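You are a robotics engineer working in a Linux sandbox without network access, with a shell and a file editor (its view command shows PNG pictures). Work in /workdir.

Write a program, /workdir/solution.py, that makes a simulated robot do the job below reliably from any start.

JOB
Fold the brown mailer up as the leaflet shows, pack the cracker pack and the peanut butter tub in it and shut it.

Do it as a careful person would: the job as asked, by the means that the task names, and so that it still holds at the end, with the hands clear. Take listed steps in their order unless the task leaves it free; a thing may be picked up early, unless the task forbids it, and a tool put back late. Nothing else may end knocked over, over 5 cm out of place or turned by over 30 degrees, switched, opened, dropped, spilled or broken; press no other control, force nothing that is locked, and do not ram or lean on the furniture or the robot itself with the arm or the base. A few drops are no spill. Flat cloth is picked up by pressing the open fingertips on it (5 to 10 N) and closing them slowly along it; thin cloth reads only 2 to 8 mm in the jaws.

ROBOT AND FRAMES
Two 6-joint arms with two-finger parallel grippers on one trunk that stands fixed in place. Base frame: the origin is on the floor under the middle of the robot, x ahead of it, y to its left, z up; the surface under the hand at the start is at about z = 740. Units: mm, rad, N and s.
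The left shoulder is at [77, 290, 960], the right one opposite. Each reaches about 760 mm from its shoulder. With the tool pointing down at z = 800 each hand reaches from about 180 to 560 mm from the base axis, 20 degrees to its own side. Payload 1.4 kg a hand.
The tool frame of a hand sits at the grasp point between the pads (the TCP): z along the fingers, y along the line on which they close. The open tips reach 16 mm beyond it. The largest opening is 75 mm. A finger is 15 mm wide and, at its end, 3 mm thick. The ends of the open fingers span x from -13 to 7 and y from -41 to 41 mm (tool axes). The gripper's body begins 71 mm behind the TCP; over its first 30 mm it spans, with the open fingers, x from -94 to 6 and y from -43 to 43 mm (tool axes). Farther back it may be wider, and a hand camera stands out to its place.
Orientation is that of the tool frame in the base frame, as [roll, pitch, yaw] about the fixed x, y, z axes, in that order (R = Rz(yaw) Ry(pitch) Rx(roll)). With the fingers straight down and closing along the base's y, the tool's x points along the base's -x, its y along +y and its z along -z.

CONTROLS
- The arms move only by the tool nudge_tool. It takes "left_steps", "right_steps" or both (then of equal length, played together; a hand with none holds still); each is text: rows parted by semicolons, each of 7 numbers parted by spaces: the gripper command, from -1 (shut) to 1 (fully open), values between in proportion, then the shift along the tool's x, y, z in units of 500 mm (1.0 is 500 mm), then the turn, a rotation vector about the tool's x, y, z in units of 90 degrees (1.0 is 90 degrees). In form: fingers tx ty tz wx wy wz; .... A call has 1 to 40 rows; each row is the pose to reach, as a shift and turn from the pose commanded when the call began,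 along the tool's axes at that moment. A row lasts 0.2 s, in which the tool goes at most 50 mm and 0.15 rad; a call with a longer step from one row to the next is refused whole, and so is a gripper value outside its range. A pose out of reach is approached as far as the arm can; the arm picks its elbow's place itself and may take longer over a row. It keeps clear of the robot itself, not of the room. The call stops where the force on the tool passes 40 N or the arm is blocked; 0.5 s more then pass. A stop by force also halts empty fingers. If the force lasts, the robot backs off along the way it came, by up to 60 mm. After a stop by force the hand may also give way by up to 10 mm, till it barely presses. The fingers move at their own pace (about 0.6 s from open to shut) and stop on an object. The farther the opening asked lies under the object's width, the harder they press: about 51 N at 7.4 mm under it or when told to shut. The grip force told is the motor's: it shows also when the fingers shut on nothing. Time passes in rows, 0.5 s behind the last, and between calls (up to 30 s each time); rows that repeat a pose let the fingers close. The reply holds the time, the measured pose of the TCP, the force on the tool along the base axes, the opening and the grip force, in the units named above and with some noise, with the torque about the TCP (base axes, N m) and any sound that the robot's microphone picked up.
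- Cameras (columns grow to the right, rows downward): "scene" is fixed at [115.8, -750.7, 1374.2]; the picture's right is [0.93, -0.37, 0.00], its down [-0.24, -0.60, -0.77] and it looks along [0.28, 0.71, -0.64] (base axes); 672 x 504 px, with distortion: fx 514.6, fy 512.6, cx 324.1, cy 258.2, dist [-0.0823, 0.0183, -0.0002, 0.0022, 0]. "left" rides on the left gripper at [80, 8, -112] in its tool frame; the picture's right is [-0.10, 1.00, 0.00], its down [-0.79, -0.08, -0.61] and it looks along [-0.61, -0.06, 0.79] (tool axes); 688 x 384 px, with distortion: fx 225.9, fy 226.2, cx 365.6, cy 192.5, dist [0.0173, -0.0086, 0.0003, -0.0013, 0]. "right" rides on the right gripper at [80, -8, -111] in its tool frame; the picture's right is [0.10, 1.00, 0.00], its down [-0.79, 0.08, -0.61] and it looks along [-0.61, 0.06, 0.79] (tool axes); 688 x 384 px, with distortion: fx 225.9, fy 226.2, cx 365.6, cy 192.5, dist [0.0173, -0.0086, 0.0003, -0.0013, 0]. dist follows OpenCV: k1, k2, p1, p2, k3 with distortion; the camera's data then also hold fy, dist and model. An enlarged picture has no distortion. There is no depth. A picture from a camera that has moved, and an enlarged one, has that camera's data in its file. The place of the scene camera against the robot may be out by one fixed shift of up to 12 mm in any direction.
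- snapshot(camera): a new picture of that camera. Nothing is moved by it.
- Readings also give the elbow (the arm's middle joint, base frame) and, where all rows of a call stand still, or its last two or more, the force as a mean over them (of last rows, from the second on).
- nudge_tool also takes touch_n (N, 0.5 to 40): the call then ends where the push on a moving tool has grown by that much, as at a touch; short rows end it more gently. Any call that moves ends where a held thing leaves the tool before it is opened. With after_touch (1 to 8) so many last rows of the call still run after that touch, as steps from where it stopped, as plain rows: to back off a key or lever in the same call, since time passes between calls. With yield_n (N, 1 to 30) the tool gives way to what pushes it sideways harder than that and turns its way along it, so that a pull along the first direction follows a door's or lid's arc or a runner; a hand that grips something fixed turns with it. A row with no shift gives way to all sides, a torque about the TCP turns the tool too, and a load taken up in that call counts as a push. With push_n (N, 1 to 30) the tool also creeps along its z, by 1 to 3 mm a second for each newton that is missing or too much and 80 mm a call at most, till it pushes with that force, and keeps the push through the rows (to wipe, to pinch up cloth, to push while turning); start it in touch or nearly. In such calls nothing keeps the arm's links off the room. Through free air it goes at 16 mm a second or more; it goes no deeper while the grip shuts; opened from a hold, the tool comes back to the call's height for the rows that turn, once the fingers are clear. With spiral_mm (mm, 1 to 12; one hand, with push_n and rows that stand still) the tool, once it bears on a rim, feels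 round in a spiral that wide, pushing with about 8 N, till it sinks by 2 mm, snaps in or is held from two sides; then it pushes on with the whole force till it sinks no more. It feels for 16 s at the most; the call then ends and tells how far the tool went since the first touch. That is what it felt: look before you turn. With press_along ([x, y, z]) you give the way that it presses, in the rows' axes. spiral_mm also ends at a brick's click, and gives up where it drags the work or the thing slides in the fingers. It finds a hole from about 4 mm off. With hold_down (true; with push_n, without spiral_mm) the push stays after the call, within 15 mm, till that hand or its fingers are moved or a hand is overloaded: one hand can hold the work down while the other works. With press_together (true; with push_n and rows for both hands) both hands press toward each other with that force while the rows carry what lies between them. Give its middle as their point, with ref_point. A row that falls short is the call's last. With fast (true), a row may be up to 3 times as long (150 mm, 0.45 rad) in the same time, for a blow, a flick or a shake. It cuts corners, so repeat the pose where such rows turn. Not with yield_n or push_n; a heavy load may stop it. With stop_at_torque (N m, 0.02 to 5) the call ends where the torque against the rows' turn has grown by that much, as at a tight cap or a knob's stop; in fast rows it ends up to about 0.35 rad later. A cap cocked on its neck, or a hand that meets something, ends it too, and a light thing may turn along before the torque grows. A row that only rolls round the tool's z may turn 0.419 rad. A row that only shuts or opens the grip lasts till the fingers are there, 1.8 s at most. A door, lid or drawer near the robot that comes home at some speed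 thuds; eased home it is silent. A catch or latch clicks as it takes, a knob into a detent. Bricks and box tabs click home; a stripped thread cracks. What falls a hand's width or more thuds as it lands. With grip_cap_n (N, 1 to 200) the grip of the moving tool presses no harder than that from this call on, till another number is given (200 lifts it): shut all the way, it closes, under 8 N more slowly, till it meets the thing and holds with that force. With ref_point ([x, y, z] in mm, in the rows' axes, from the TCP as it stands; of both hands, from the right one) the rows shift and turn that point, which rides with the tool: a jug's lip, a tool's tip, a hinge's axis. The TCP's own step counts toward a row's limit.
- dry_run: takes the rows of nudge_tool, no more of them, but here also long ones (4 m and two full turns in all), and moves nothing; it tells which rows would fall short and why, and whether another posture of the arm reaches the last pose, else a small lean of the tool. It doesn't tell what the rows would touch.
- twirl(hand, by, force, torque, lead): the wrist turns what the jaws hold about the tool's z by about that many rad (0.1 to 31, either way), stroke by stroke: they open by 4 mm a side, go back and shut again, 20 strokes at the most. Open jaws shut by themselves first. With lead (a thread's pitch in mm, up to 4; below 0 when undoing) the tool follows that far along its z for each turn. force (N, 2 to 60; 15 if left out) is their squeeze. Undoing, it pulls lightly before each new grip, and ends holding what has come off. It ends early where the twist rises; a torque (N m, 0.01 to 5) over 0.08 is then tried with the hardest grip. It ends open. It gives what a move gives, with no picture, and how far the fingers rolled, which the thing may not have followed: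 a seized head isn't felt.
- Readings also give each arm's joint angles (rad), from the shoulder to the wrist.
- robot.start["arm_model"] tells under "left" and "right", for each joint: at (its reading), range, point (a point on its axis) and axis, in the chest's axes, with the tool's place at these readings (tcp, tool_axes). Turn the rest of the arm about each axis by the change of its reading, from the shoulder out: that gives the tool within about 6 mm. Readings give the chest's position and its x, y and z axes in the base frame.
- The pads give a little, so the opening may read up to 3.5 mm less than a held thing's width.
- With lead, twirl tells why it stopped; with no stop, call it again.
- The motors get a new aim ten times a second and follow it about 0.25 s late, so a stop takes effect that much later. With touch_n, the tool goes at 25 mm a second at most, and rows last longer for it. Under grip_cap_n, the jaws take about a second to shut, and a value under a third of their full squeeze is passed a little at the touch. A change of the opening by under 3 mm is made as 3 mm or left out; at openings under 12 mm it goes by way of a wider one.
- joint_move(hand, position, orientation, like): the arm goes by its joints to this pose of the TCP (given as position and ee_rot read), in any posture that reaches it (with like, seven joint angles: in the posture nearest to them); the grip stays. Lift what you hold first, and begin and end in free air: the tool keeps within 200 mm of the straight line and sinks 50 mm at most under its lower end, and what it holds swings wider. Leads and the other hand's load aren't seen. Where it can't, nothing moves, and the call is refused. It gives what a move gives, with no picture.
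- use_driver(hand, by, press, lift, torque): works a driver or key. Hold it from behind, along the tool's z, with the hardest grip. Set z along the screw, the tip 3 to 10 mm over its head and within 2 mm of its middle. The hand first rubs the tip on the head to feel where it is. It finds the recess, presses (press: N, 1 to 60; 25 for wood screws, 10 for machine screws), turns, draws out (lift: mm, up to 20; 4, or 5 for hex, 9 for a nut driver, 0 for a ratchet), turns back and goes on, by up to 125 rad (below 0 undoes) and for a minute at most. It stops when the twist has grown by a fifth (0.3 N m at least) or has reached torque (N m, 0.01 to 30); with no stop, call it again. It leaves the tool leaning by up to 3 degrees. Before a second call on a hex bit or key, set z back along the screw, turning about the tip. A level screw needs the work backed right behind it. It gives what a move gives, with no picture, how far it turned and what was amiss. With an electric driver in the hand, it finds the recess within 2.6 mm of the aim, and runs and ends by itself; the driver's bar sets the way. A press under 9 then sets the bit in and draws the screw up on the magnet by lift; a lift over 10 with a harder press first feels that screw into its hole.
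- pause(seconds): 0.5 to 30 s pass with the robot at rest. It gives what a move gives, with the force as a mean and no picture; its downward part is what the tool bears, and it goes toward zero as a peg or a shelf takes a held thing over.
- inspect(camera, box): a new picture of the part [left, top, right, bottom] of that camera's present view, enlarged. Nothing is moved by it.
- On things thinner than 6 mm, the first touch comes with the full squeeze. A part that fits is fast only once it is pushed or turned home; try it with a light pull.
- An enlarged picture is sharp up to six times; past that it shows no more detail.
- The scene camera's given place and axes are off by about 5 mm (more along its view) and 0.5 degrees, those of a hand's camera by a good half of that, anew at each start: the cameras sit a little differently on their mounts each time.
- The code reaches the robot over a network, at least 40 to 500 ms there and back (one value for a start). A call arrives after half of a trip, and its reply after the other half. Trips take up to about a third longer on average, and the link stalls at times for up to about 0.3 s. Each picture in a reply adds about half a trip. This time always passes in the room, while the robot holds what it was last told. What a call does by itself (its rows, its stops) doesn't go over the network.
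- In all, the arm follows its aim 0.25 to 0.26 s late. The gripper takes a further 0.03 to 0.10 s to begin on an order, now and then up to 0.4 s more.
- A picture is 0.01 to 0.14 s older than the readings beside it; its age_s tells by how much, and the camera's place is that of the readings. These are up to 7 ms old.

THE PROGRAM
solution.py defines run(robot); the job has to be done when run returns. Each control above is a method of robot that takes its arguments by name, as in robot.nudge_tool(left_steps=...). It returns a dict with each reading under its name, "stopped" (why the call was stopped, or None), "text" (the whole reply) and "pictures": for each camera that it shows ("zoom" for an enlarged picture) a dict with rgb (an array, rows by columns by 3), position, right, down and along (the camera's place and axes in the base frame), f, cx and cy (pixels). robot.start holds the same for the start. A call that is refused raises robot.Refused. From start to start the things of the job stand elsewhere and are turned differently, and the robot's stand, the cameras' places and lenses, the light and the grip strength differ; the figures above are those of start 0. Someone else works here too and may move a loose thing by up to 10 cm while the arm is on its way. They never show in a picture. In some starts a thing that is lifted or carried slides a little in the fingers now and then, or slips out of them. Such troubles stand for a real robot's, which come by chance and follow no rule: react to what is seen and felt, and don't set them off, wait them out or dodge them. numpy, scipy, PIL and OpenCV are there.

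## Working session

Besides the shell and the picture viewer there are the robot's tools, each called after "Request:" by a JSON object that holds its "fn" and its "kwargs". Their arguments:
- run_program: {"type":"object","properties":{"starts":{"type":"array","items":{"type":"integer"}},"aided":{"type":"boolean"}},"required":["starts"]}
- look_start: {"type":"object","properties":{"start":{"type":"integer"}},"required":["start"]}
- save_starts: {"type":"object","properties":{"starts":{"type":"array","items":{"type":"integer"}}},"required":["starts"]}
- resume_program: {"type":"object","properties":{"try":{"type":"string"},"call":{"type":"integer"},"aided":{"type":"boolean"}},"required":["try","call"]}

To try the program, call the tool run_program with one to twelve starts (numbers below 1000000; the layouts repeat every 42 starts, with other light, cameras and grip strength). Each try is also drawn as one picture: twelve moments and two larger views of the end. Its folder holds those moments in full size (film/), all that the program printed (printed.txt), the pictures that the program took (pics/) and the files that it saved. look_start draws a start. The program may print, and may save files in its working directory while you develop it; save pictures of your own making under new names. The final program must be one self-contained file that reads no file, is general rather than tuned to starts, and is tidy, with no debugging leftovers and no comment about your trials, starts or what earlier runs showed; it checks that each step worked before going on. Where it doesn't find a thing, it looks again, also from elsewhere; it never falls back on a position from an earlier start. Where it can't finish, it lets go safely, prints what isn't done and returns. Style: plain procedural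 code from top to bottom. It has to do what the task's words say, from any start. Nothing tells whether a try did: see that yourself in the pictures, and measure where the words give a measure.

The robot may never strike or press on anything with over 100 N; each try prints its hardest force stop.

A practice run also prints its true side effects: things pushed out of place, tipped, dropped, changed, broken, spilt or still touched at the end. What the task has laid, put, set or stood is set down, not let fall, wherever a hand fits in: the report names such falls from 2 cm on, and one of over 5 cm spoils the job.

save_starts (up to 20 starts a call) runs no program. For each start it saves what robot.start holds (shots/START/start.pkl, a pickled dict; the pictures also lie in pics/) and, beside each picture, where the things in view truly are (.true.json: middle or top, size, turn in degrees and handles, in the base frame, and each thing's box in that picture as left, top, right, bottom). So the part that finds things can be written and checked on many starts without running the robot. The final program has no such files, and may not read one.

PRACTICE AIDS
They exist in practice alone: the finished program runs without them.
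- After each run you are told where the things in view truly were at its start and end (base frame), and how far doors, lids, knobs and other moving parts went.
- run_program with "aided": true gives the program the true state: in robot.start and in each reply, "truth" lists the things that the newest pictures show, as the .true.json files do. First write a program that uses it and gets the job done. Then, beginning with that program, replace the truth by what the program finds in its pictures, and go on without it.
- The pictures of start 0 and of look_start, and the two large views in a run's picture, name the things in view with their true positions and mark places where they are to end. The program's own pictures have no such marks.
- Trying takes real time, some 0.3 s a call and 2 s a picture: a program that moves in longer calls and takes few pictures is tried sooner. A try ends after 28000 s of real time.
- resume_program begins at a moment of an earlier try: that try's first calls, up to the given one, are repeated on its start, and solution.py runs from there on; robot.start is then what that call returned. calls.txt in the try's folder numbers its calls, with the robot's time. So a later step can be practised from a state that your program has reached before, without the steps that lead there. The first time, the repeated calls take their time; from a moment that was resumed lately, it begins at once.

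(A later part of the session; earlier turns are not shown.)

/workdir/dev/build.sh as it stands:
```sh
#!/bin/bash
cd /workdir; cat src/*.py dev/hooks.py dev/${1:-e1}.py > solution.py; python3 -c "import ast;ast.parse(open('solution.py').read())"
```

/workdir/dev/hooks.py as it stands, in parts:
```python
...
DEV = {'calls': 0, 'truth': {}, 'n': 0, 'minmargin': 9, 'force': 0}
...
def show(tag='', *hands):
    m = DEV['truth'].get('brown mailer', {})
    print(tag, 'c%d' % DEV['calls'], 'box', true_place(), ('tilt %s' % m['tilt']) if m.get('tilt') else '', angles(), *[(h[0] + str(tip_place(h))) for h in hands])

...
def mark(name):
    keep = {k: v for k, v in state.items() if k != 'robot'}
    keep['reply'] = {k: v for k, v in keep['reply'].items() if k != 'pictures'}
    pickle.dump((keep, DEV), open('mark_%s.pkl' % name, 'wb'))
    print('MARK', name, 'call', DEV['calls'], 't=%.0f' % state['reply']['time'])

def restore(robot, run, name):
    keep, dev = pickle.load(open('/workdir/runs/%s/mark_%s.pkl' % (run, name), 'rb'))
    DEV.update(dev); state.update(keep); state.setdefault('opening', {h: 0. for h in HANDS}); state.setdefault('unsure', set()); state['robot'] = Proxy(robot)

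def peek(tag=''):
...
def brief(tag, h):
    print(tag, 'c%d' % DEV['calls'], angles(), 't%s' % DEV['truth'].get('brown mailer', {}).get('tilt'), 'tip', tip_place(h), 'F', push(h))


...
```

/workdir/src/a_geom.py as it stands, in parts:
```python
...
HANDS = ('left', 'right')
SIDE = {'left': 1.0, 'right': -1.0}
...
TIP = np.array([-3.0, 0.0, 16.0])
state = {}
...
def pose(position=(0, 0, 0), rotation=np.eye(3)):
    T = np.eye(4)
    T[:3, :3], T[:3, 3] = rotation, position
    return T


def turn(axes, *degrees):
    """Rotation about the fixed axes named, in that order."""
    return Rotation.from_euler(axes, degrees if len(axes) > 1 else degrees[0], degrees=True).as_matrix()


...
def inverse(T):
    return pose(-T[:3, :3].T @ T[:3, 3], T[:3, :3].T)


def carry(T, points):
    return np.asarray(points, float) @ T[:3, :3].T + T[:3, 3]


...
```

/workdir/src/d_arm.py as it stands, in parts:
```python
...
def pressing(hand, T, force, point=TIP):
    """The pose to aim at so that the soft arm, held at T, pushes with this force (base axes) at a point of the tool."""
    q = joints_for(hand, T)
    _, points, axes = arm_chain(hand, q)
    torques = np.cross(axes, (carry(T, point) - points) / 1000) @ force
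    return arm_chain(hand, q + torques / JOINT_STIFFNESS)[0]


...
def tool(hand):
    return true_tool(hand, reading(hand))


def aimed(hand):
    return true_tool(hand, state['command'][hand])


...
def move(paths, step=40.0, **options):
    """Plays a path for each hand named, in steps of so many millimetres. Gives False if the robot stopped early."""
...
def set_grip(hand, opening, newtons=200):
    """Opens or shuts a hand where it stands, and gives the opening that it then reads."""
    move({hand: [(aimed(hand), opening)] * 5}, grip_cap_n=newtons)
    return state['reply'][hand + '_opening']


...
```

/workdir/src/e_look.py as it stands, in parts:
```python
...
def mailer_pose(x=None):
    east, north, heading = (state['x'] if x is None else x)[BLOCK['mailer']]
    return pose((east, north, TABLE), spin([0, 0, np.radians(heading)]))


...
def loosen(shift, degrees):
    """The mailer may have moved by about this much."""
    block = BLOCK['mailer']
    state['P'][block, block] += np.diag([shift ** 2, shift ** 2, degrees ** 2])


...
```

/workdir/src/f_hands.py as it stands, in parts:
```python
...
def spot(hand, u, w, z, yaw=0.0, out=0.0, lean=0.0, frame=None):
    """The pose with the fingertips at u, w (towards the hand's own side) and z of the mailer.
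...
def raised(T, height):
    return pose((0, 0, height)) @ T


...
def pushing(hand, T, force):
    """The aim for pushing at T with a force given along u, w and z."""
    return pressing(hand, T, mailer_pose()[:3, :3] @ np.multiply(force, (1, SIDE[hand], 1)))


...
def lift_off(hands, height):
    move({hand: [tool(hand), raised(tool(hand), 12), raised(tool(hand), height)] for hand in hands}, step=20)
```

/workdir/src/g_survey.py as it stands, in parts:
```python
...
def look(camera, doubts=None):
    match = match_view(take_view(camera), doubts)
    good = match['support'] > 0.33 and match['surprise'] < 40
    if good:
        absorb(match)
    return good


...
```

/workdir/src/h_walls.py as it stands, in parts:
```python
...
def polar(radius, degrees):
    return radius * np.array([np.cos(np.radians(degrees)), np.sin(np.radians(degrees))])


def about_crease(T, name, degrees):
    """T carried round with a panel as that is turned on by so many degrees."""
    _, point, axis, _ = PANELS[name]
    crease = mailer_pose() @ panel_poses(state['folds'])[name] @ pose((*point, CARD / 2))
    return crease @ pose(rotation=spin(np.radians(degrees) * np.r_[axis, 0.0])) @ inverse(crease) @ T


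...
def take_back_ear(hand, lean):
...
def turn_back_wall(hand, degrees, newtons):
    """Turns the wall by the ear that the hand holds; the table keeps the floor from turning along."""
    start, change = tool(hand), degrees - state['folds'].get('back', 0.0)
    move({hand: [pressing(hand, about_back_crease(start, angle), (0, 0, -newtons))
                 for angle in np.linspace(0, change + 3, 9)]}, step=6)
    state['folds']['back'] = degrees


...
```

Request:
{"fn": "resume_program", "kwargs": {"try": "043_start16", "call": 157, "aided": true}}

```text
start 16: the program ran to its end; ended at 332 s after 14 calls; force stops 0; side effects: taster left back ear is still touched; taster right inner is still touched; taster lid is still touched; picture: runs/044_start16/film.png
truly, at the start (base frame, mm): brown mailer middle [317.0, -63.0, 741.0], turned -121.0 degrees; cracker pack middle [428.0, -468.0, 749.0], turned 176.0 degrees; brown mailer inside top [321.0, -65.0, 743.0], turned -121.0 degrees; peanut butter tub middle [460.0, 274.0, 752.0], turned -111.0 degrees; brown mailer left front ear middle [302.0, 104.0, 741.0], turned to -0.0 degrees (shut 90.0, open 0.0); brown mailer left outer wall middle [392.0, 60.0, 741.0], turned to 0.0 degrees (shut 90.0, open 0.0); brown mailer left wall top middle [411.0, 92.0, 741.0], turned to 0.0 degrees (shut 90.0, open 0.0); brown mailer left inner wall middle [431.0, 124.0, 741.0], turned to 0.0 degrees (shut 90.0, open 0.0); brown mailer front wall middle [231.0, -10.0, 741.0], turned to 0.0 degrees (shut 90.0, open 0.0); brown mailer right outer wall middle [243.0, -185.0, 741.0], turned to 0.0 degrees (shut 90.0, open 0.0); brown mailer right back ear middle [333.0, -230.0, 741.0], turned to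 0.0 degrees (shut 90.0, open 0.0); brown mailer left back ear middle [473.0, 1.0, 741.0], turned to 0.0 degrees (shut 90.0, open 0.0); brown mailer right wall top middle [223.0, -217.0, 741.0], turned to 0.0 degrees (shut 90.0, open 0.0); brown mailer right inner wall middle [204.0, -249.0, 741.0], turned to 0.0 degrees (shut 90.0, open 0.0); brown mailer right front ear middle [162.0, -126.0, 741.0], turned to -0.0 degrees (shut 90.0, open 0.0); brown mailer back wall middle [404.0, -115.0, 741.0], turned to -0.0 degrees (shut 90.0, open 0.0)
truly, at the end (base frame, mm): brown mailer middle [364.0, -54.0, 742.0], turned -85.0 degrees; cracker pack middle [428.0, -468.0, 749.0], turned 176.0 degrees; brown mailer inside top [368.0, -53.0, 744.0], turned -85.0 degrees; peanut butter tub middle [460.0, 274.0, 752.0], turned -111.0 degrees; brown mailer left back ear middle [391.0, 54.0, 774.0], turned to 91.5 degrees (shut 90.0, open 0.0); brown mailer right inner wall middle [373.0, -154.0, 823.0], turned to 75.2 degrees (shut 90.0, open 0.0); brown mailer left front ear middle [314.0, 42.0, 779.0], turned to 101.6 degrees (shut 90.0, open 0.0); brown mailer right wall top middle [376.0, -187.0, 811.0], turned to 21.9 degrees (shut 90.0, open 0.0); brown mailer left outer wall middle [352.0, 89.0, 742.0], turned to 1.0 degrees (shut 90.0, open 0.0); brown mailer right front ear middle [332.0, -162.0, 781.0], turned to 89.2 degrees (shut 90.0, open 0.0); brown mailer right outer wall middle [375.0, -174.0, 775.0], turned to 67.4 degrees (shut 90.0, open 0.0); brown mailer left wall top middle [349.0, 127.0, 742.0], turned to -0.7 degrees (shut 90.0, open 0.0); brown mailer right back ear middle [409.0, -155.0, 776.0], turned to 89.6 degrees (shut 90.0, open 0.0); brown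 mailer right lid wing middle [444.0, -169.0, 878.0], turned to -1.4 degrees (shut 90.0, open 0.0); brown mailer left lid wing middle [422.0, 76.0, 876.0], turned to -0.5 degrees (shut 90.0, open 0.0); brown mailer back wall middle [430.0, -48.0, 777.0], turned to 91.4 degrees (shut 90.0, open 0.0)
truly, parts that move: brown mailer left front ear turns from 90 (shut) to 0 (open) degrees: -0 at the start, -0 to 101.7 on the way, 101.6 at the end; brown mailer left outer wall turns from 90 (shut) to 0 (open) degrees: 0 at the start, 0 to 1.1 on the way, 1 at the end; brown mailer left wall top turns from 90 (shut) to 0 (open) degrees: 0 at the start, -0.7 to 0 on the way, -0.7 at the end; brown mailer left inner wall turns from 90 (shut) to 0 (open) degrees: 0 at the start, 0 to 18.5 on the way, 18.4 at the end; brown mailer front wall turns from 90 (shut) to 0 (open) degrees: 0 at the start, 0 to 81.3 on the way, 81.3 at the end; brown mailer right outer wall turns from 90 (shut) to 0 (open) degrees: 0 at the start, 0 to 90.4 on the way, 67.4 at the end; brown mailer right back ear turns from 90 (shut) to 0 (open) degrees: 0 at the start, 0 to 90.8 on the way, 89.6 at the end; brown mailer left back ear turns from 90 (shut) to 0 (open) degrees: 0 at the start, 0 to 91.5 on the way, 91.5 at the end
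a c158 F=77 B~92 L~-5 lfe=102 lbe=90 li~18 rfe=90 rbe=90 ro=90 rt=12 ri=104 rw=-2 t0 tip [ 5.6 82.5 50.2] F [-0.1  0.8 -3.4]
(66, 40) c159 F=77 B=92 L~-5 lfe=102 lbe=90 li~18 rfe=91 rbe=91 ro=90 rt=12 ri=116 rw~-2 t0 tip [ 3.7 84.7 42. ] F [ 0.4  0.9 -5.3]
     50.2 0.6
(73, 31) c160 F=78 B=91 L~-5 lfe=102 lbe=90 li~18 rfe=90 rbe=91 ro=90 rt=21 ri=115 rw~-2 t0 tip [ 3.5 87.8 39.1] F [  2.6   0.4 -12.4]
     43.3 6.5
(82, 25) c161 F=78 B=91 L~-5 lfe=102 lbe=90 li~18 rfe=90 rbe=91 ro=90 rt=25 ri=115 rw~-2 t0 tip [ 3.7 88.7 35.7] F [  3.6   0.8 -16.8]
     42.6 6.8
(92, 21) c162 F=79 B=91 L~-5 lfe=102 lbe=90 li~18 rfe=90 rbe=91 ro=90 rt=29 ri=115 rw~-2 t0 tip [ 4.2 89.2 30.9] F [  3.3   1.4 -18.1]
     42.6 7.6
(100, 18) c163 F=79 B=91 L~-5 lfe=102 lbe=90 li~18 rfe=90 rbe=91 ro=90 rt=33 ri=114 rw~-2 t0 tip [ 4.4 90.9 25.2] F [  2.2   1.5 -18. ]
     42.2 5.9
(103, 18) c164 F=80 B=91 L~-5 lfe=102 lbe=90 li~18 rfe=90 rbe=91 ro=90 rt=33 ri=114 rw~-2 t0 tip [ 1.1 90.8 17.2] F [ -0.8   1.9 -11.8]
     42.2 5.3
PEEK  c166 box [367. -52.   7.]  F=80 B=91 L~-5 lfe=102 lbe=90 li~18 rfe=90 rbe=91 ro=90 rt=33 ri=115 rw~-2
36.9
sq20 c167 F=80 B=91 L~-5 lfe=102 lbe=90 li~18 rfe=90 rbe=91 ro=90 rt=37 ri=116 rw~-2 t0 tip [-3.4 93.1 11. ] F [-3.   2.1 -6.4]
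26.2
sq c168 F=81 B=91 L~-5 lfe=102 lbe=90 li~18 rfe=90 rbe=91 ro=90 rt=45 ri=118 rw~-2 t0 tip [-4.7 98.1 10. ] F [-3.3  1.3 -5.9]
39.5
open c169 F=81 B=91 L~-5 lfe=102 lbe=90 li~18 rfe=89 rbe=90 ro=89 rt=42 ri=111 rw~-2 t0 tip [-6.9 93.8  9.9] F [-1.6  1.9 -8.7]
PEEK  c171 box [364. -54.   5.]  F~81 B=91 L~-5 lfe=102 lbe=92 li~18 rfe=89 rbe=90 ro=68 rt=22 ri=75
```

```bash
cd /workdir; sed -n '/^def resync/,$p' runs/041_start16/solution.py; cat runs/041_start16/printed.txt; sed -n '/^def resync/,$p' runs/042_start16/solution.py; cat runs/042_start16/printed.txt
```

```text
def resync(h):
    T = state['command'][h]
    state['reply'] = state['robot'].joint_move(hand=h, position=T[:3, 3].tolist(), orientation=Rotation.from_matrix(T[:3, :3]).as_euler('xyz').tolist())

def jaws(hand,w,z,opening,out,lean,u=0):
    w,z=polar(opening/2,-out)+(w,z)
    return spot(hand,u,w,z,0,out,lean),opening

def run(robot):
    restore(robot,'040_start16','fronts')
    D={'back':6,'front':4}
    for h in HANDS:
        prise(h,spot(h,0,216.5,1.5,0,2.2,0),h+' inner',50); state['folds'].update({h+' inner':16,h+' top':2}); loosen(2,1)
        move({h:(spot(h,-20,170,120,20,20,0),36)}); look(h,{h+' inner':8,h+' top':4}); show()
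    mark('prised')
    print(take_back_ear('right',0)); turn_back_wall('right',62,5); brief('62','right')
    loosen(2,1); look('left',D)
    print(take_back_ear('left',3)); set_grip('right',36); move({'right':[raised(tool('right'),45),spot('right',-20,200,130,0,20,15)]},step=20)
    turn_back_wall('left',89,15); brief('90','left')
    loosen(2,1); look('right',D); show()
    mark('kept')
    h='right'
    move({h:[jaws(h,268,90,0,35,5),jaws(h,262,22,0,35,5)]},step=25)
    for k in [(245,9,0,35,5),(236,12,0,35,5),(230,35,10,35,10),(215,65,40,35,15),(195,92,60,35,25),(165,110,75,35,30),(125,119,75,35,30),(88,117,75,35,30),(65,102,75,35,30),(55,76,68,25,30),(59,50,58,15,30),(73,31,42,7,30),(92,21,21,0,30)]:
        move({h:jaws(h,*k)},step=8); brief(k[:2],h)
    print(set_grip(h,0)); brief('sq',h)
    print(set_grip(h,30)); brief('open',h)
    mark('rolled')
  look 127 left ok sup 0.70 surp 2 est-true [-6.4  2.8  0.9] li=13(18) lt=2(-1)
 c127 box [367. -54.   7.]  F=78 B~36 lfe=102 lbe=92 li=18 rfe=103 rbe=90
  look 138 right ok sup 0.70 surp 4 est-true [-6.1  5.9  1.5] ri=16(18) rt=2(-1)
 c138 box [367. -53.   7.]  F=78 B~36 lfe=102 lbe=92 li=18 rfe=103 rbe=91 ri=18
MARK prised call 138 t=271
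True
62 c143 F~78 B=65 lfe=102 lbe=92 li=18 rfe=103 rbe=90 ri=18 t0 tip [ 46.1 106.5  52.3] F [ 0.8 -0.1 -6.1]
  look 144 left ok sup 0.67 surp 2 est-true [-6.   4.2  0.6] B=64(65) F=80(78)
True
90 c152 F=78 B=92 L=-6 lfe=102 lbe=90 li=18 rfe~103 rbe~90 ri=18 t0 tip [ 21.3 104.9  34.7] F [  1.7  -0.6 -16.4]
  look 153 right ok sup 0.76 surp 0 est-true [-6.2  4.6  1.9] B=88(92) F=78(78)
 c153 box [367. -53.   6.]  F=78 B=92 L=-6 lfe=102 lbe=90 li=18 rfe~103 rbe~90 ri=18
MARK kept call 153 t=296
(245, 9) c155 F=78 B=92 L=-5 lfe=102 lbe=90 li=18 rfe~103 rbe~90 ri=18 t0 tip [  1.7 248.5  11.5] F [ 0.2 -1.3 -1.7]
(236, 12) c156 F=78 B=92 L=-5 lfe=102 lbe=90 li=18 rfe~103 rbe~90 ri=18 t0 tip [ -1.6 242.1  10.4] F [ 0.4 -2.2 -2.1]
(230, 35) c157 F=78 B=92 L=-5 lfe=102 lbe=90 li=18 rfe~103 rbe~90 ro=3 rt=4 ri=27 t0 tip [ -0.6 239.9  28.2] F [ 0.7 -1.6 -0.4]
(215, 65) c158 F=78 B=92 L=-5 lfe=102 lbe=90 li=18 rfe~103 rbe~90 ro=11 rt=9 ri=35 t0 tip [  0.3 234.8  49.9] F [ 0.5 -0.9  0.1]
(195, 92) c159 F=78 B=92 L=-5 lfe=102 lbe=90 li=18 rfe~103 rbe~90 ro=23 rt=10 ri=37 t0 tip [ -0.2 226.4  70.7] F [ 0.4 -1.6  0.5]
(165, 110) c160 F~78 B=92 L~-5 lfe=102 lbe=90 li=18 rfe=103 rbe~90 ro=38 rt=12 ri=42 t0 tip [ -0.7 199.5  87.1] F [ 1.1 -1.5 -1. ]
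(125, 119) c161 F~78 B=92 L~-5 lfe=102 lbe=90 li~18 rfe=103 rbe=90 ro=62 rt=10 ri=38 t0 tip [  3.2 159.3  97.8] F [ 0.8 -1.7 -2. ]
(88, 117) c162 F~78 B=92 L~-5 lfe=102 lbe=90 li~18 rfe=103 rbe=90 ro=83 rt=9 ri=36 rw=-2 t0 tip [  2.9 121.3  97.8] F [ 1.8 -2.3 -2.9]
(65, 102) c163 F~78 B=92 L~-5 lfe=102 lbe=90 li~18 rfe=103 rbe=90 ro=87 rt=13 ri=51 rw=-3 t0 tip [ 4.1 99.7 84. ] F [ 1.5 -2.6 -3.1]
(55, 76) c164 F~78 B=92 L~-5 lfe=102 lbe=90 li~18 rfe=103 rbe=90 ro=89 rt=13 ri=77 rw=-3 t0 tip [ 6.1 86.8 68.9] F [ 1.9 -2.2 -5.2]
(59, 50) c165 F~78 B=92 L~-5 lfe=102 lbe=90 li~18 rfe=103 rbe=90 ro=90 rt=9 ri=98 rw=-2 t0 tip [ 9.2 82.3 57.3] F [  4.5  -2.2 -10.7]
(73, 31) c166 F~78 B=92 L~-5 lfe=102 lbe=88 li~18 rfe=103 rbe=112 ro=91 rt=6 ri=103 rw=-2 t0 tip [23.8 86.  63.2] F [ 11.7  -4.  -23.7]
(92, 21) c167 F~78 B=92 L~-5 lfe=102 lbe=88 li~18 rfe=102 rbe=130 ro=91 ri=112 rw=-2 t0 tip [23.1 86.7 59.4] F [ 12.7  -1.  -24.8]
36.9
sq c168 F~78 B=92 L~-5 lfe=102 lbe=88 li~18 rfe=97 rbe=122 ro=91 rt=-10 ri=124 rw=-3 t0 tip [24.  88.4 59.2] F [ 12.   -1.2 -23.9]
33.4
open c169 F~78 B~92 L~-5 lfe=102 lbe=88 li=18 rfe=95 rbe=113 ro=91 rt=-5 ri=124 rw=-2 t0 tip [25.3 90.1 60.3] F [ 12.4  -1.5 -24.6]
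MARK rolled call 169 t=327
def resync(h):
    T = state['command'][h]
    state['reply'] = state['robot'].joint_move(hand=h, position=T[:3, 3].tolist(), orientation=Rotation.from_matrix(T[:3, :3]).as_euler('xyz').tolist())

def jaws(hand,w,z,opening,out,lean,u=0):
    w,z=polar(opening/2,-out)+(w,z)
    return spot(hand,u,w,z,0,out,lean),opening

def run(robot):
    restore(robot,'041_start16','prised')
    hold=spot('left',15,30,CARD,90,15); move({'left':(raised(hold,110),0)}); press_down({'left':hold},20)
    h='right'
    move({h:[jaws(h,268,90,0,35,5),jaws(h,262,22,0,35,5)]},step=25)
    for k in [(243,9,0,35,5),(230,22,0,35,5),(212,38,0,25,5),(190,45,0,15,5),(165,42,0,15,5),(145,30,0,15,5),(135,15,0,15,5),(133,3,0,15,5),(133,-20,0,15,5)]:
        move({h:jaws(h,*k)},step=8); brief(k[:2],h)
    move({h:[jaws(h,135,10,0,15,5),jaws(h,160,45,0,15,5),jaws(h,200,55,0,15,5),jaws(h,210,100,0,15,5)]},step=12); brief('rel',h)
    peek()
(243, 9) c143 F=78 B=36 lfe=102 lbe=92 li~18 rfe=103 rbe=91 ri=18 t0 tip [  1.  246.9  11.2] F [ 0.3 -1.4 -1.4]
(230, 22) c144 F=78 B=36 lfe=102 lbe=92 li~18 rfe=103 rbe=91 rt=2 ri=24 t0 tip [  0.1 241.2  20.1] F [ 0.6 -3.7 -3.2]
(212, 38) c145 F=78 B=36 lfe=102 lbe=92 li~18 rfe=103 rbe=91 rt=7 ri=38 t0 tip [  0.9 230.7  38.2] F [ 1.  -4.8 -3.7]
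(190, 45) c146 F=78 B=36 lfe=102 lbe=92 li~18 rfe=103 rbe=91 rt=11 ri=67 t0 tip [  2.4 199.   46. ] F [ 0.3 -2.3 -3.1]
(165, 42) c147 F=78 B=36 lfe=102 lbe=92 li~18 rfe=103 rbe=91 ro=2 rt=11 ri=95 t0 tip [  1.8 174.7  42.3] F [ 0.2 -2.5 -2.4]
(145, 30) c148 F=78 B=36 lfe=102 lbe=92 li~18 rfe=103 rbe=91 ro=3 rt=10 ri=129 t0 tip [  2.1 154.8  32.2] F [ 0.3 -2.7 -3. ]
(135, 15) c149 F=78 B=36 lfe=102 lbe=92 li~18 rfe=103 rbe=91 rt=9 ri=153 t0 tip [  2.6 142.7  18. ] F [ 0.2 -2.3 -2.9]
(133, 3) c150 F=78 B=36 lfe=102 lbe=92 li~18 rfe=103 rbe=91 rt=18 ri=154 t0 tip [  2.6 140.6  11.1] F [ 0.7 -2.9 -6. ]
(133, -20) c151 F=78 B=36 lfe=102 lbe=92 li~18 rfe=103 rbe=91 rt=26 ri=154 t0 tip [  2.7 140.    5.4] F [  2.3  -4.9 -15.5]
rel c152 F=78 B=36 lfe=102 lbe=92 li~18 rfe=103 rbe=91 rt=10 ri=87 t0 tip [ -2.1 210.2  96.7] F [0.1 0.1 1.7]
PEEK  c154 box [367. -53.   7.]  F=78 B=36 lfe=102 lbe=92 li~18 rfe=103 rbe=91 rt=10 ri=87
```

```bash
cd /workdir; cat > dev/e1.py <<'EOF'

def jaws(hand,w,z,opening,out,lean,u=0,down=0):
    w,z=polar(opening/2,-out)+(w,z)
    return pushing(hand,spot(hand,u,w,z,0,out,lean),(0,0,-down)),opening

def prise_top(hand,degrees):
    name=hand+' top'
    astride=spot(hand,0,212.5,1.5,0,2.2,0)
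    thumb=TIP+(0,-39*SIDE[hand],0)
    move({hand:[jaws(hand,182,90,75,6,0)]})
    move({hand:[jaws(hand,182,18,75,6,0)]},step=25)
    move({hand:[jaws(hand,182,8,75,6,0),jaws(hand,182,7,75,6,0,0,2),jaws(hand,168,7,75,6,0,0,2)]},step=4); brief('in',hand)
    here=tool(hand); shift=(carry(here,TIP)-carry(astride,TIP))*(1,1,0); print(shift)
    astride=pose(shift)@astride
    state['x'][66:68]+=shift[:2]
    move({hand:[pressing(hand,astride,(0,0,-18),0.35*thumb+0.65*TIP)]},step=5)
    print(set_grip(hand,50,12)); brief('gr',hand)
    start = pose(carry(tool(hand), TIP) - carry(astride, TIP) + (0, 0, 2)) @ astride
    arc = [about_crease(start, name, angle) for angle in np.linspace(0, degrees, 10)]
    move({hand: [pressing(hand, T, (0, 0, -18), thumb) for T in arc]}, step=6); brief('up',hand)
    set_grip(hand, 75)
    move({hand: [tool(hand), raised(arc[-2], 22), raised(arc[4], 60), raised(astride, 100)]}, step=15)

def run(robot):
    restore(robot,'040_start16','fronts')
    D={'back':6,'front':4}
    for h in HANDS:
        prise_top(h,50); state['folds'].update({h+' inner':2,h+' top':16}); loosen(4,2)
        move({h:(spot(h,-20,170,120,20,20,0),36)}); look(h,{h+' inner':8,h+' top':8}); show()
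    mark('prised')
EOF
dev/build.sh
```

```text
(no output)
```

Request:
{"fn": "resume_program", "kwargs": {"try": "040_start16", "call": 116, "aided": true}}

```text
start 16: the program ran to its end; ended at 271 s after 20 calls; force stops 0; side effects: none; picture: runs/045_start16/film.png
truly, at the start (base frame, mm): brown mailer middle [317.0, -63.0, 741.0], turned -121.0 degrees; cracker pack middle [428.0, -468.0, 749.0], turned 176.0 degrees; brown mailer inside top [321.0, -65.0, 743.0], turned -121.0 degrees; peanut butter tub middle [460.0, 274.0, 752.0], turned -111.0 degrees; brown mailer left front ear middle [302.0, 104.0, 741.0], turned to -0.0 degrees (shut 90.0, open 0.0); brown mailer left outer wall middle [392.0, 60.0, 741.0], turned to 0.0 degrees (shut 90.0, open 0.0); brown mailer left wall top middle [411.0, 92.0, 741.0], turned to 0.0 degrees (shut 90.0, open 0.0); brown mailer left inner wall middle [431.0, 124.0, 741.0], turned to 0.0 degrees (shut 90.0, open 0.0); brown mailer front wall middle [231.0, -10.0, 741.0], turned to 0.0 degrees (shut 90.0, open 0.0); brown mailer right outer wall middle [243.0, -185.0, 741.0], turned to 0.0 degrees (shut 90.0, open 0.0); brown mailer right back ear middle [333.0, -230.0, 741.0], turned to 0.0 degrees (shut 90.0, open 0.0); brown mailer left back ear middle [473.0, 1.0, 741.0], turned to 0.0 degrees (shut 90.0, open 0.0); brown mailer right wall top middle [223.0, -217.0, 741.0], turned to 0.0 degrees (shut 90.0, open 0.0); brown mailer right inner wall middle [204.0, -249.0, 741.0], turned to 0.0 degrees (shut 90.0, open 0.0); brown mailer right front ear middle [162.0, -126.0, 741.0], turned to -0.0 degrees (shut 90.0, open 0.0); brown mailer back wall middle [404.0, -115.0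, 741.0], turned to -0.0 degrees (shut 90.0, open 0.0)
truly, at the end (base frame, mm): brown mailer middle [367.0, -50.0, 742.0], turned -83.0 degrees; cracker pack middle [428.0, -468.0, 749.0], turned 176.0 degrees; brown mailer inside top [371.0, -50.0, 743.0], turned -83.0 degrees; peanut butter tub middle [460.0, 274.0, 752.0], turned -111.0 degrees; brown mailer left front ear middle [310.0, 42.0, 780.0], turned to 101.7 degrees (shut 90.0, open 0.0); brown mailer right front ear middle [334.0, -153.0, 780.0], turned to 103.0 degrees (shut 90.0, open 0.0); brown mailer right inner wall middle [393.0, -265.0, 752.0], turned to 18.3 degrees (shut 90.0, open 0.0); brown mailer left inner wall middle [341.0, 164.0, 752.0], turned to 18.8 degrees (shut 90.0, open 0.0); brown mailer right wall top middle [389.0, -230.0, 742.0], turned to -0.8 degrees (shut 90.0, open 0.0); brown mailer left wall top middle [345.0, 129.0, 742.0], turned to -0.6 degrees (shut 90.0, open 0.0); brown mailer left outer wall middle [349.0, 91.0, 742.0], turned to 0.1 degrees (shut 90.0, open 0.0); brown mailer right outer wall middle [384.0, -192.0, 742.0], turned to 0.1 degrees (shut 90.0, open 0.0); brown mailer right back ear middle [455.0, -145.0, 785.0], turned to 90.8 degrees (shut 90.0, open 0.0); brown mailer left back ear middle [429.0, 62.0, 785.0], turned to 91.7 degrees (shut 90.0, open 0.0); brown mailer front wall middle [294.0, -59.0, 775.0], turned to 77.8 degrees (shut 90.0, open 0.0); brown mailer right lid wing middle [557.0, -151.0, 820.0], turned to 0.1 degrees (shut 90.0, open 0.0)
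truly, parts that move: brown mailer left front ear turns from 90 (shut) to 0 (open) degrees: -0 at the start, -0 to 102.1 on the way, 101.7 at the end; brown mailer left outer wall turns from 90 (shut) to 0 (open) degrees: 0 at the start, -0.1 to 0.1 on the way, 0.1 at the end; brown mailer left wall top turns from 90 (shut) to 0 (open) degrees: 0 at the start, -0.9 to 3.4 on the way, -0.6 at the end; brown mailer left inner wall turns from 90 (shut) to 0 (open) degrees: 0 at the start, 0 to 48 on the way, 18.8 at the end; brown mailer front wall turns from 90 (shut) to 0 (open) degrees: 0 at the start, 0 to 77.8 on the way, 77.8 at the end; brown mailer right outer wall turns from 90 (shut) to 0 (open) degrees: 0 at the start, -0.1 to 0.1 on the way, 0.1 at the end; brown mailer right back ear turns from 90 (shut) to 0 (open) degrees: 0 at the start, 0 to 94.2 on the way, 90.8 at the end; brown mailer left back ear turns from 90 (shut) to 0 (open) degrees: 0 at the start, 0 to 97.1 on the way, 91.7 at the end
in c119 F=78 B~36 lfe=102 lbe=89 rfe=103 rbe=90 t0 tip [ -1.6 213.4   3. ] F [-0.2 -1.4 -2.1]
[-1.7  0.7  0. ]
71.8
gr c121 F=78 B~36 lfe=102 lbe=89 rfe=103 rbe=90 t0 tip [ -0.3 213.1  -0.3] F [  0.3   0.8 -17.1]
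up c122 F=78 B~36 lfe=102 lbe=96 lt=3 li=48 rfe=103 rbe=90 t0 tip [ -0.4 199.9  23. ] F [  0.7  -0.3 -14.5]
  LIMIT call 124 left [0.7, 1.14, 1.19, 1.51, 2.09, 1.04] in prise_top 1077
  look 126 left ok sup 0.71 surp 2 est-true [-6.1  2.4  0.9] li=1(19) lt=14(-1)
 c126 box [367. -56.   7.]  F=78 B~36 lfe=102 lbe=92 li=19 rfe=103 rbe=90
in c129 F=78 B~36 lfe=102 lbe=92 li=19 rfe=103 rbe=90 t0 tip [  2.  209.4   3.4] F [-0.1 -0.8 -3.6]
[1.5 3.3 0. ]
73.3
gr c131 F=78 B~36 lfe=102 lbe=92 li=19 rfe=103 rbe=90 t0 tip [ -0.6 214.1  -0.2] F [ -0.1   0.8 -16.3]
up c132 F=78 B~36 lfe=102 lbe=92 li=19 rfe=103 rbe=94 rt=3 ri=47 t0 tip [ -0.3 203.   25.1] F [  0.3  -1.3 -13.1]
  look 136 right ok sup 0.69 surp 2 est-true [-5.   4.6  1.3] ri=2(18) rt=15(-1)
 c136 box [367. -50.   7.]  F=78 B~36 lfe=102 lbe=92 li=19 rfe=103 rbe=91 ri=18
MARK prised call 136 t=271
```

```bash
cd /workdir; cat > dev/e1.py <<'EOF'

def jaws(hand,w,z,opening,out,lean,u=0,down=0):
    w,z=polar(opening/2,-out)+(w,z)
    return pushing(hand,spot(hand,u,w,z,0,out,lean),(0,0,-down)),opening

def run(robot):
    restore(robot,'040_start16','fronts')
    D={'back':6,'front':4}
    h='right'
    P=lambda u,w,z:(spot(h,u,w,z,0,10,20),0)
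    for g in HANDS: move({g:(spot(g,-20,170,120,20,20,0),36)})
    print(take_back_ear('right',0)); turn_back_wall('right',62,5); brief('62','right')
    loosen(2,1); look('left',D)
    print(take_back_ear('left',3)); set_grip('right',36); move({'right':[raised(tool('right'),45),spot('right',-20,200,130,0,20,15)]},step=20)
    turn_back_wall('left',89,15); brief('90','left')
    loosen(2,1); look('right',D); show()
    move({h:[P(-28,150,110),P(-28,75,100),P(-28,75,42)]},step=20)
    move({h:[P(-28,105,42),P(-36,123,42),P(-28,100,42),P(-28,80,42),P(-28,80,100),P(-20,200,110)]},step=8); brief('ear',h)
    mark('kept')
    keep=aimed('left')
    pivot=mailer_pose()@pose((0,108,0))
    move({'left':pivot@pose(rotation=turn('x',-5))@inverse(pivot)@keep},step=5); brief('roll','left'); print(DEV['truth']['right inner'])
    move({h:[jaws(h,275,90,0,35,5),jaws(h,272,22,0,35,5)]},step=25)
    move({h:[jaws(h,265,7,0,35,5),jaws(h,234,7,0,35,5)]},step=8); brief('under',h)
    peek()
    move({'left':keep,h:jaws(h,232,20,0,35,5)},step=5); brief('down',h)
    mark('under')
    for k in [(228,45,10,35,10),(212,75,40,35,15),(190,100,60,35,25),(160,118,75,35,30),(125,125,75,35,30),(95,120,75,35,30),(75,105,75,35,30),(64,85,70,30,30),(60,66,64,20,30),(62,50,58,12,30,0,2)]:
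        move({h:jaws(h,*k)},step=8); brief(k[:2],h)
    mark('half')
    for k in [(68,38,50,5,30,0,3),(75,30,42,0,30,0,4),(83,24,32,-3,30,0,5),(92,21,20,-3,30,0,6),(100,18,8,-3,30,0,6)]:
        move({h:jaws(h,*k)},step=6,grip_cap_n=15); brief(k[:2],h); print('    ',state['reply'][h+'_opening'],state['reply'][h+'_grip_force'])
    print(set_grip(h,0)); brief('sq',h)
    print(set_grip(h,40)); brief('open',h)
    lift_off([h],90)
    peek()
EOF
dev/build.sh
```

```text
(no output)
```

Request:
{"fn": "resume_program", "kwargs": {"try": "040_start16", "call": 116, "aided": true}}

```text
start 16: the program ran to its end; ended at 293 s after 44 calls; force stops 0; side effects: taster left back ear is still touched; taster lid is still touched; picture: runs/046_start16/film.png
truly, at the start (base frame, mm): brown mailer middle [317.0, -63.0, 741.0], turned -121.0 degrees; cracker pack middle [428.0, -468.0, 749.0], turned 176.0 degrees; brown mailer inside top [321.0, -65.0, 743.0], turned -121.0 degrees; peanut butter tub middle [460.0, 274.0, 752.0], turned -111.0 degrees; brown mailer left front ear middle [302.0, 104.0, 741.0], turned to -0.0 degrees (shut 90.0, open 0.0); brown mailer left outer wall middle [392.0, 60.0, 741.0], turned to 0.0 degrees (shut 90.0, open 0.0); brown mailer left wall top middle [411.0, 92.0, 741.0], turned to 0.0 degrees (shut 90.0, open 0.0); brown mailer left inner wall middle [431.0, 124.0, 741.0], turned to 0.0 degrees (shut 90.0, open 0.0); brown mailer front wall middle [231.0, -10.0, 741.0], turned to 0.0 degrees (shut 90.0, open 0.0); brown mailer right outer wall middle [243.0, -185.0, 741.0], turned to 0.0 degrees (shut 90.0, open 0.0); brown mailer right back ear middle [333.0, -230.0, 741.0], turned to 0.0 degrees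 (shut 90.0, open 0.0); brown mailer left back ear middle [473.0, 1.0, 741.0], turned to 0.0 degrees (shut 90.0, open 0.0); brown mailer right wall top middle [223.0, -217.0, 741.0], turned to 0.0 degrees (shut 90.0, open 0.0); brown mailer right inner wall middle [204.0, -249.0, 741.0], turned to 0.0 degrees (shut 90.0, open 0.0); brown mailer right front ear middle [162.0, -126.0, 741.0], turned to -0.0 degrees (shut 90.0, open 0.0); brown mailer back wall middle [404.0, -115.0, 741.0], turned to -0.0 degrees (shut 90.0, open 0.0)
truly, at the end (base frame, mm): brown mailer middle [368.0, -55.0, 742.0], turned -84.0 degrees; cracker pack middle [428.0, -468.0, 749.0], turned 176.0 degrees; brown mailer inside top [372.0, -54.0, 743.0], turned -84.0 degrees; peanut butter tub middle [460.0, 274.0, 752.0], turned -111.0 degrees; brown mailer left back ear middle [392.0, 54.0, 774.0], turned to 90.3 degrees (shut 90.0, open 0.0); brown mailer right inner wall middle [382.0, -181.0, 824.0], turned to 67.2 degrees (shut 90.0, open 0.0); brown mailer left front ear middle [315.0, 39.0, 779.0], turned to 101.8 degrees (shut 90.0, open 0.0); brown mailer left outer wall middle [352.0, 88.0, 742.0], turned to 0.6 degrees (shut 90.0, open 0.0); brown mailer right front ear middle [338.0, -164.0, 780.0], turned to 89.1 degrees (shut 90.0, open 0.0); brown mailer right wall top middle [385.0, -206.0, 799.0], turned to 21.4 degrees (shut 90.0, open 0.0); brown mailer right lid wing middle [449.0, -169.0, 877.0], turned to -1.4 degrees (shut 90.0, open 0.0); brown mailer left wall top middle [348.0, 125.0, 742.0], turned to 0.2 degrees (shut 90.0, open 0.0); brown mailer right outer wall middle [382.0, -184.0, 769.0], turned to 51.1 degrees (shut 90.0, open 0.0); brown mailer right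 back ear middle [415.0, -155.0, 775.0], turned to 89.6 degrees (shut 90.0, open 0.0); brown mailer left lid wing middle [421.0, 75.0, 876.0], turned to -0.1 degrees (shut 90.0, open 0.0); brown mailer back wall middle [433.0, -47.0, 776.0], turned to 91.4 degrees (shut 90.0, open 0.0)
truly, parts that move: brown mailer left front ear turns from 90 (shut) to 0 (open) degrees: -0 at the start, -0 to 102.1 on the way, 101.8 at the end; brown mailer left outer wall turns from 90 (shut) to 0 (open) degrees: 0 at the start, 0 to 4 on the way, 0.6 at the end; brown mailer left wall top turns from 90 (shut) to 0 (open) degrees: 0 at the start, 0 to 0.2 on the way, 0.2 at the end; brown mailer left inner wall turns from 90 (shut) to 0 (open) degrees: 0 at the start, 0 to 0 on the way, -0 at the end; brown mailer front wall turns from 90 (shut) to 0 (open) degrees: 0 at the start, 0 to 81 on the way, 81 at the end; brown mailer right outer wall turns from 90 (shut) to 0 (open) degrees: 0 at the start, 0 to 90.4 on the way, 51.1 at the end; brown mailer right back ear turns from 90 (shut) to 0 (open) degrees: 0 at the start, 0 to 90.2 on the way, 89.6 at the end; brown mailer left back ear turns from 90 (shut) to 0 (open) degrees: 0 at the start, 0 to 90.3 on the way, 90.3 at the end
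lbe=90 lo=4 rfe~72 rbe~90
down c141 F=77 B=92 L~-4 lfe=102 lbe=90 rfe=72 rbe~90 ro=9 rt=6 ri=5 t0 tip [ -1.4 237.1  16.1] F [ 0.1 -1.   0.5]
MARK under call 141 t=267
(228, 45) c142 F=77 B=92 L~-4 lfe=102 lbe=90 rfe=72 rbe~90 ro=14 rt=9 ri=8 t0 tip [ -0.1 236.6  36.9] F [ 0.2 -0.8  1.1]
(212, 75) c143 F=77 B=92 L~-4 lfe=102 lbe=90 rfe=72 rbe~90 ro=26 rt=10 ri=10 t0 tip [  1.4 233.5  58.5] F [ 0.1 -1.1  0.5]
(190, 100) c144 F=77 B=92 L~-4 lfe=102 lbe=90 rfe=72 rbe~90 ro=40 rt=10 ri=9 t0 tip [  2.3 220.6  80.1] F [ 0.1 -1.4 -0.1]
(160, 118) c145 F~77 B=92 L~-4 lfe=102 lbe=90 rfe=80 rbe~90 ro=58 rt=8 ri=8 t0 tip [  2.  195.8  95.8] F [ 1.  -1.9 -1.6]
(125, 125) c146 F~77 B=92 L~-4 lfe=102 lbe=90 rfe=86 rbe=90 ro=76 rt=8 ri=7 t0 tip [  1.9 158.8 104.3] F [ 0.7 -1.3 -1.2]
(95, 120) c147 F~77 B=92 L~-4 lfe=102 lbe=90 rfe=88 rbe=90 ro=86 rt=13 ri=12 rw=-3 t0 tip [  2.4 130.6  99.8] F [ 1.9 -2.9 -3.2]
(75, 105) c148 F~77 B=92 L~-4 lfe=102 lbe=90 rfe=89 rbe=90 ro=87 rt=34 ri=17 rw=-5 t0 tip [  2.7 109.5  88. ] F [ 2.5 -3.3 -4.3]
(64, 85) c149 F~77 B=92 L~-4 lfe=102 lbe=90 rfe=89 rbe=90 ro=88 rt=36 ri=42 rw=-4 t0 tip [ 4.7 96.3 75.1] F [ 3.1 -3.5 -6.1]
(60, 66) c150 F~77 B=92 L~-4 lfe=102 lbe=90 rfe=89 rbe=90 ro=88 rt=36 ri=62 rw=-3 t0 tip [ 8.3 88.3 65.4] F [ 2.  -1.6 -5.8]
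(62, 50) c151 F=77 B~92 L~-4 lfe=102 lbe=90 rfe=90 rbe=90 ro=89 rt=35 ri=84 rw=-2 t0 tip [ 5.2 84.6 48.6] F [-0.3  1.  -2.7]
MARK half call 151 t=281
(68, 38) c152 F=77 B=91 L~-4 lfe=102 lbe=90 rfe=92 rbe=90 ro=90 rt=32 ri=99 rw~-2 t0 tip [ 4.7 86.9 40.5] F [ 0.2  0.9 -4.2]
     51.3 0.1
(75, 30) c153 F=78 B=91 L~-4 lfe=102 lbe=90 rfe=92 rbe=90 ro=90 rt=31 ri=106 rw~-2 t0 tip [ 4.5 88.5 38.6] F [ 2.3  0.8 -8.9]
     44.1 13.4
(83, 24) c154 F=78 B=91 L~-4 lfe=102 lbe=90 rfe=91 rbe=90 ro=90 rt=31 ri=109 rw~-2 t0 tip [ 4.2 89.6 36.9] F [  4.8   0.9 -14.3]
     41.8 9.4
(92, 21) c155 F=79 B=91 L~-4 lfe=102 lbe=90 rfe=91 rbe=90 ro=90 rt=33 ri=112 rw~-2 t0 tip [ 4.8 92.5 34.3] F [  6.2   0.6 -18.1]
     38.8 9.0
(100, 18) c156 F=79 B=91 L~-4 lfe=102 lbe=90 rfe=91 rbe=90 ro=90 rt=35 ri=113 rw~-2 t0 tip [ 4.9 93.4 32.5] F [  6.2   0.7 -18.3]
     36.9 13.0
17.5
sq c157 F=80 B=91 L~-4 lfe=102 lbe=90 rfe=90 rbe=90 ro=90 rt=49 ri=119 rw~-2 t0 tip [  4.9 100.7  31.7] F [  4.8   0.  -15.9]
40.3
open c158 F=81 B=91 L~-4 lfe=102 lbe=90 rfe=90 rbe=90 ro=90 rt=40 ri=115 rw~-2 t0 tip [-2.  96.6 16.3] F [ 0.7  1.5 -5.8]
PEEK  c160 box [368. -55.   6.]  F~81 B=91 L~-4 lfe=102 lbe=90 rfe=89 rbe=90 ro=51 rt=21 ri=67
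```

```bash
cd /workdir; for r in 033 037 040; do echo == $r; sed -n '/^def resync/,$p' runs/${r}_start16/solution.py | tail -n +4; cat runs/${r}_start16/printed.txt | cut -c1-200; done
```

```text
== 033

def run(robot):
    restore(robot,'028_start16','pre')
    state['folds']['back']=36; state['x'][66]+=35; loosen(12,6)
    move({k:(spot(k,0,140,120,30,10,10),0) for k in HANDS})
    print(lag('left'),lag('right'))
    resync('left'); resync('right'); print(state['reply']['text'])
    print(lag('left'),lag('right'))
    D={'left back ear':4,'right back ear':4,'back':6}
    look('left',D); look('right',D)
    mark('pre')
    hold_floor('left')
    fold_front_wall('right'); show('front'); state['folds']['front']=90
    mark('front')
    fold_front_ear('right'); show('ear')
    lift_off(['left'],100); move({k:spot(k,-20,140,110,60,20) for k in HANDS})
    hold_floor('right')
    fold_front_ear('left'); show('ear')
    lift_off(['right'],100)
    move({k:(spot(k,30,140,130,10,10,0),0) for k in HANDS})
    state['folds'].update({'left front ear':91,'right front ear':91}); D.update({'left front ear':8,'right front ear':8,'front':6}); loosen(3,2)
    look('left',D); look('right',D); show()
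    mark('fronts')
[ 0.5 -1.8 -1. ] [11.9 -7.5 13.9]
time: 118.1
left_position: [378.7, 95.6, 879.5]
left_ee_rot: [-3.072, 0.281, 2.524]
left_wrist_force: [-2.5, 0.5, -0.1]
left_wrist_torque: [-0.02, -0.04, 0.0]
left_opening: 0.0
left_grip_force: 42.3
left_joint angles: [0.539, 0.377, 0.0, 1.77, 0.719, 1.478, -0.077]
left_elbow: [161.0, 240.2, 1205.2]
right_position: [340.0, -183.2, 873.1]
right_ee_rot: [3.074, 0.229, -2.729]
right_wrist_force: [-4.7, -3.2, -2.0]
right_wrist_torque: [0.01, -0.01, 0.06]
right_opening: 0.0
right_grip_force: 41.6
right_joint angles: [0.358, 0.162, 0.0, 2.072, 0.682, 1.491, -0.052]
right_elbow: [119.2, -278.0, 1220.9]
chest position: [0.1, -0.1, 960.0]
chest axes: [[1.0, 0.0, 0.0], [0.0, 1.0, 0.0], [0.0, 0.0, 1.0]]
[ 0.3 -0.8 -0.7] [ 2.7 -1.   2.8]
  look 71 left ok sup 0.62 surp 2 est-true [-5.9  4.   1.1] lbe=88(89) rbe=91(91) B=34(35)
  look 72 right ok sup 0.60 surp 2 est-true [-5.5  4.6  1.3] lbe=88(89) rbe=91(91) B=35(35)
MARK pre call 72 t=118
front c80 box [366. -47.   2.]  B=35 lbe=89 rbe=91
MARK front call 80 t=138
ear c84 box [366. -47.   2.]  B=35 lbe=89 rbe=91
ear c93 box [366. -47.   2.]  B=35 lbe=89 rbe=91
  look 96 left ok sup 0.39 surp 1 est-true [-5.8  3.6  1.3] lbe=88(89) rbe=91(91) B=35(35) lfe=101(0) rfe=91(0) F=92(0)
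  look 97 right ok sup 0.37 surp 0 est-true [-5.3  3.8  1.2] lbe=88(89) rbe=90(91) B=35(35) lfe=98(0) rfe=101(0) F=91(0)
 c97 box [366. -47.   2.]  B~35 lbe=89 rbe=91
MARK fronts call 97 t=177
== 037

def run(robot):
    restore(robot,'033_start16','pre')
    move({'left':spot('left',0,220,130,30,10,10)})
    prise('right',spot('right',-101,50,1.5,90,0,2.2),'front',50); show('prised')
    loosen(3,1); state['folds']['front']=18; look('right',{'front':10})
    move({'right':(spot('right',-100,90,110,90,20),0)})
    hold_floor('left')
    fold_front_wall('right'); show('front'); state['folds']['front']=90
    mark('front')
    fold_front_ear('right'); show('ear')
    lift_off(['left'],100); move({k:spot(k,-20,140,110,60,20) for k in HANDS})
    hold_floor('right')
    fold_front_ear('left'); show('ear')
    lift_off(['right'],100)
    move({k:(spot(k,30,140,130,10,10,0),0) for k in HANDS})
    D={'left back ear':4,'right back ear':4,'back':6}
    state['folds'].update({'left front ear':91,'right front ear':91}); D.update({'left front ear':8,'right front ear':8,'front':6}); loosen(3,2)
    look('left',D); look('right',D); show()
    mark('fronts')
  LIMIT call 82 right [0.63, 1.11, 1.24, 1.53, 1.16, -1.15] in prise 816
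prised c82 box [362. -48.   1.]  F=20 B=35 lbe=89 rbe=91
  look 83 right ok sup 0.57 surp 1 est-true [-4.6  4.8  1. ] F=19(20)
front c91 box [367. -50.   4.]  F=84 B=36 lfe=-35 lbe=89 rfe=-35 rbe=90
MARK front call 91 t=171
  STOP call 92 stopped in row 7 (right hand): the force on the tool passed its limit at 40 N (the readings are from after the stop); the commanded pose is now the me
  STOP call 93 stopped in row 6 (right hand): the force on the tool passed its limit at 46 N (the readings are from after the stop); the commanded pose is now the me
ear c95 box [392. -41.   7.]  F=84 B=35 lfe=-34 lbe=89 rfe=-27 rbe=90
  STOP call 101 stopped in row 9 (left hand): the force on the tool passed its limit at 40 N (the readings are from after the stop); the commanded pose is now the mea
ear c104 box [ 448. -105.   -3.]  F=82 B=35 lfe=-42 lbe=89 rfe=-27 rbe=90
 c108 box [ 445. -106.   -2.]  F=79 B=35 lfe=-35 lbe=89 rfe=-27 rbe=90
MARK fronts call 108 t=211
== 040

def run(robot):
    restore(robot,'037_start16','front')
    D={'left back ear':4,'right back ear':4,'back':6,'left front ear':12,'right front ear':12,'front':8}
    state['folds'].update({'left front ear':-30,'right front ear':-30,'front':85}); loosen(4,2)
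    move({'right':(spot('right',-40,150,120,50,20,0),0)})
    lift_off(['left'],110); move({'left':spot('left',-40,150,120,50,20)})
    look('right',D); look('left',D)
    hold_front_wall('left'); brief('held','left')
    print(fold_front_ear('right')); brief('ear','right')
    move({'right':pressing('right',tool('right'),(0,0,-10))},step=8)
    set_grip('left',36); lift_off(['left'],60); show()
    print(fold_front_ear('left')); brief('ear','left')
    leave_front_ear('right'); leave_front_ear('left')
    move({k:(spot(k,-40,150,120,50,20,0),0) for k in HANDS})
    state['folds'].update({'left front ear':92,'right front ear':92}); loosen(3,2)
    look('left',D); look('right',D); show()
    mark('fronts')
  look 95 right ok sup 0.72 surp 4 est-true [-4.6  5.3  0.7] lbe=88(89) rbe=90(90) B=36(36) lfe=-34(-35) rfe=-34(-35) F=84(84)
  look 96 left ok sup 0.69 surp 0 est-true [-5.   5.4  0.8] lbe=88(89) rbe=90(90) B=35(36) lfe=-35(-35) rfe=-35(-35) F=86(84)
held c100 F=82 B=36 lfe=-35 lbe=89 rfe=-35 rbe=90 t0 tip [-74.9  71.8  42.7] F [ 0.3 -0.1 -9.5]
8.0
ear c103 F=82 B=36 lfe=-35 lbe=89 rfe=172 rbe=90 t0 tip [-62.7  65.9  44.1] F [-1.7 -0.4  1.1]
 c106 box [370. -45.   7.]  F=82 B=36 lfe=-35 lbe=89 rfe=172 rbe=90
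7.6
ear c109 F=82 B=35 lfe=172 lbe=89 rfe=172 rbe=90 t0 tip [-65.   67.5  40.1] F [-1.3 -0.6  0.6]
  look 115 left ok sup 0.71 surp 6 est-true [-5.2  5.   1.3] lbe=88(89) rbe=90(90) B=34(36) lfe=104(102) rfe=99(103) F=79(78)
  look 116 right ok sup 0.69 surp 1 est-true [-5.2  5.2  1.2] lbe=88(89) rbe=90(90) B=36(36) lfe=102(102) rfe=105(103) F=80(78)
 c116 box [367. -55.   7.]  F=78 B~36 lfe=102 lbe=89 rfe=103 rbe=90
MARK fronts call 116 t=221
```

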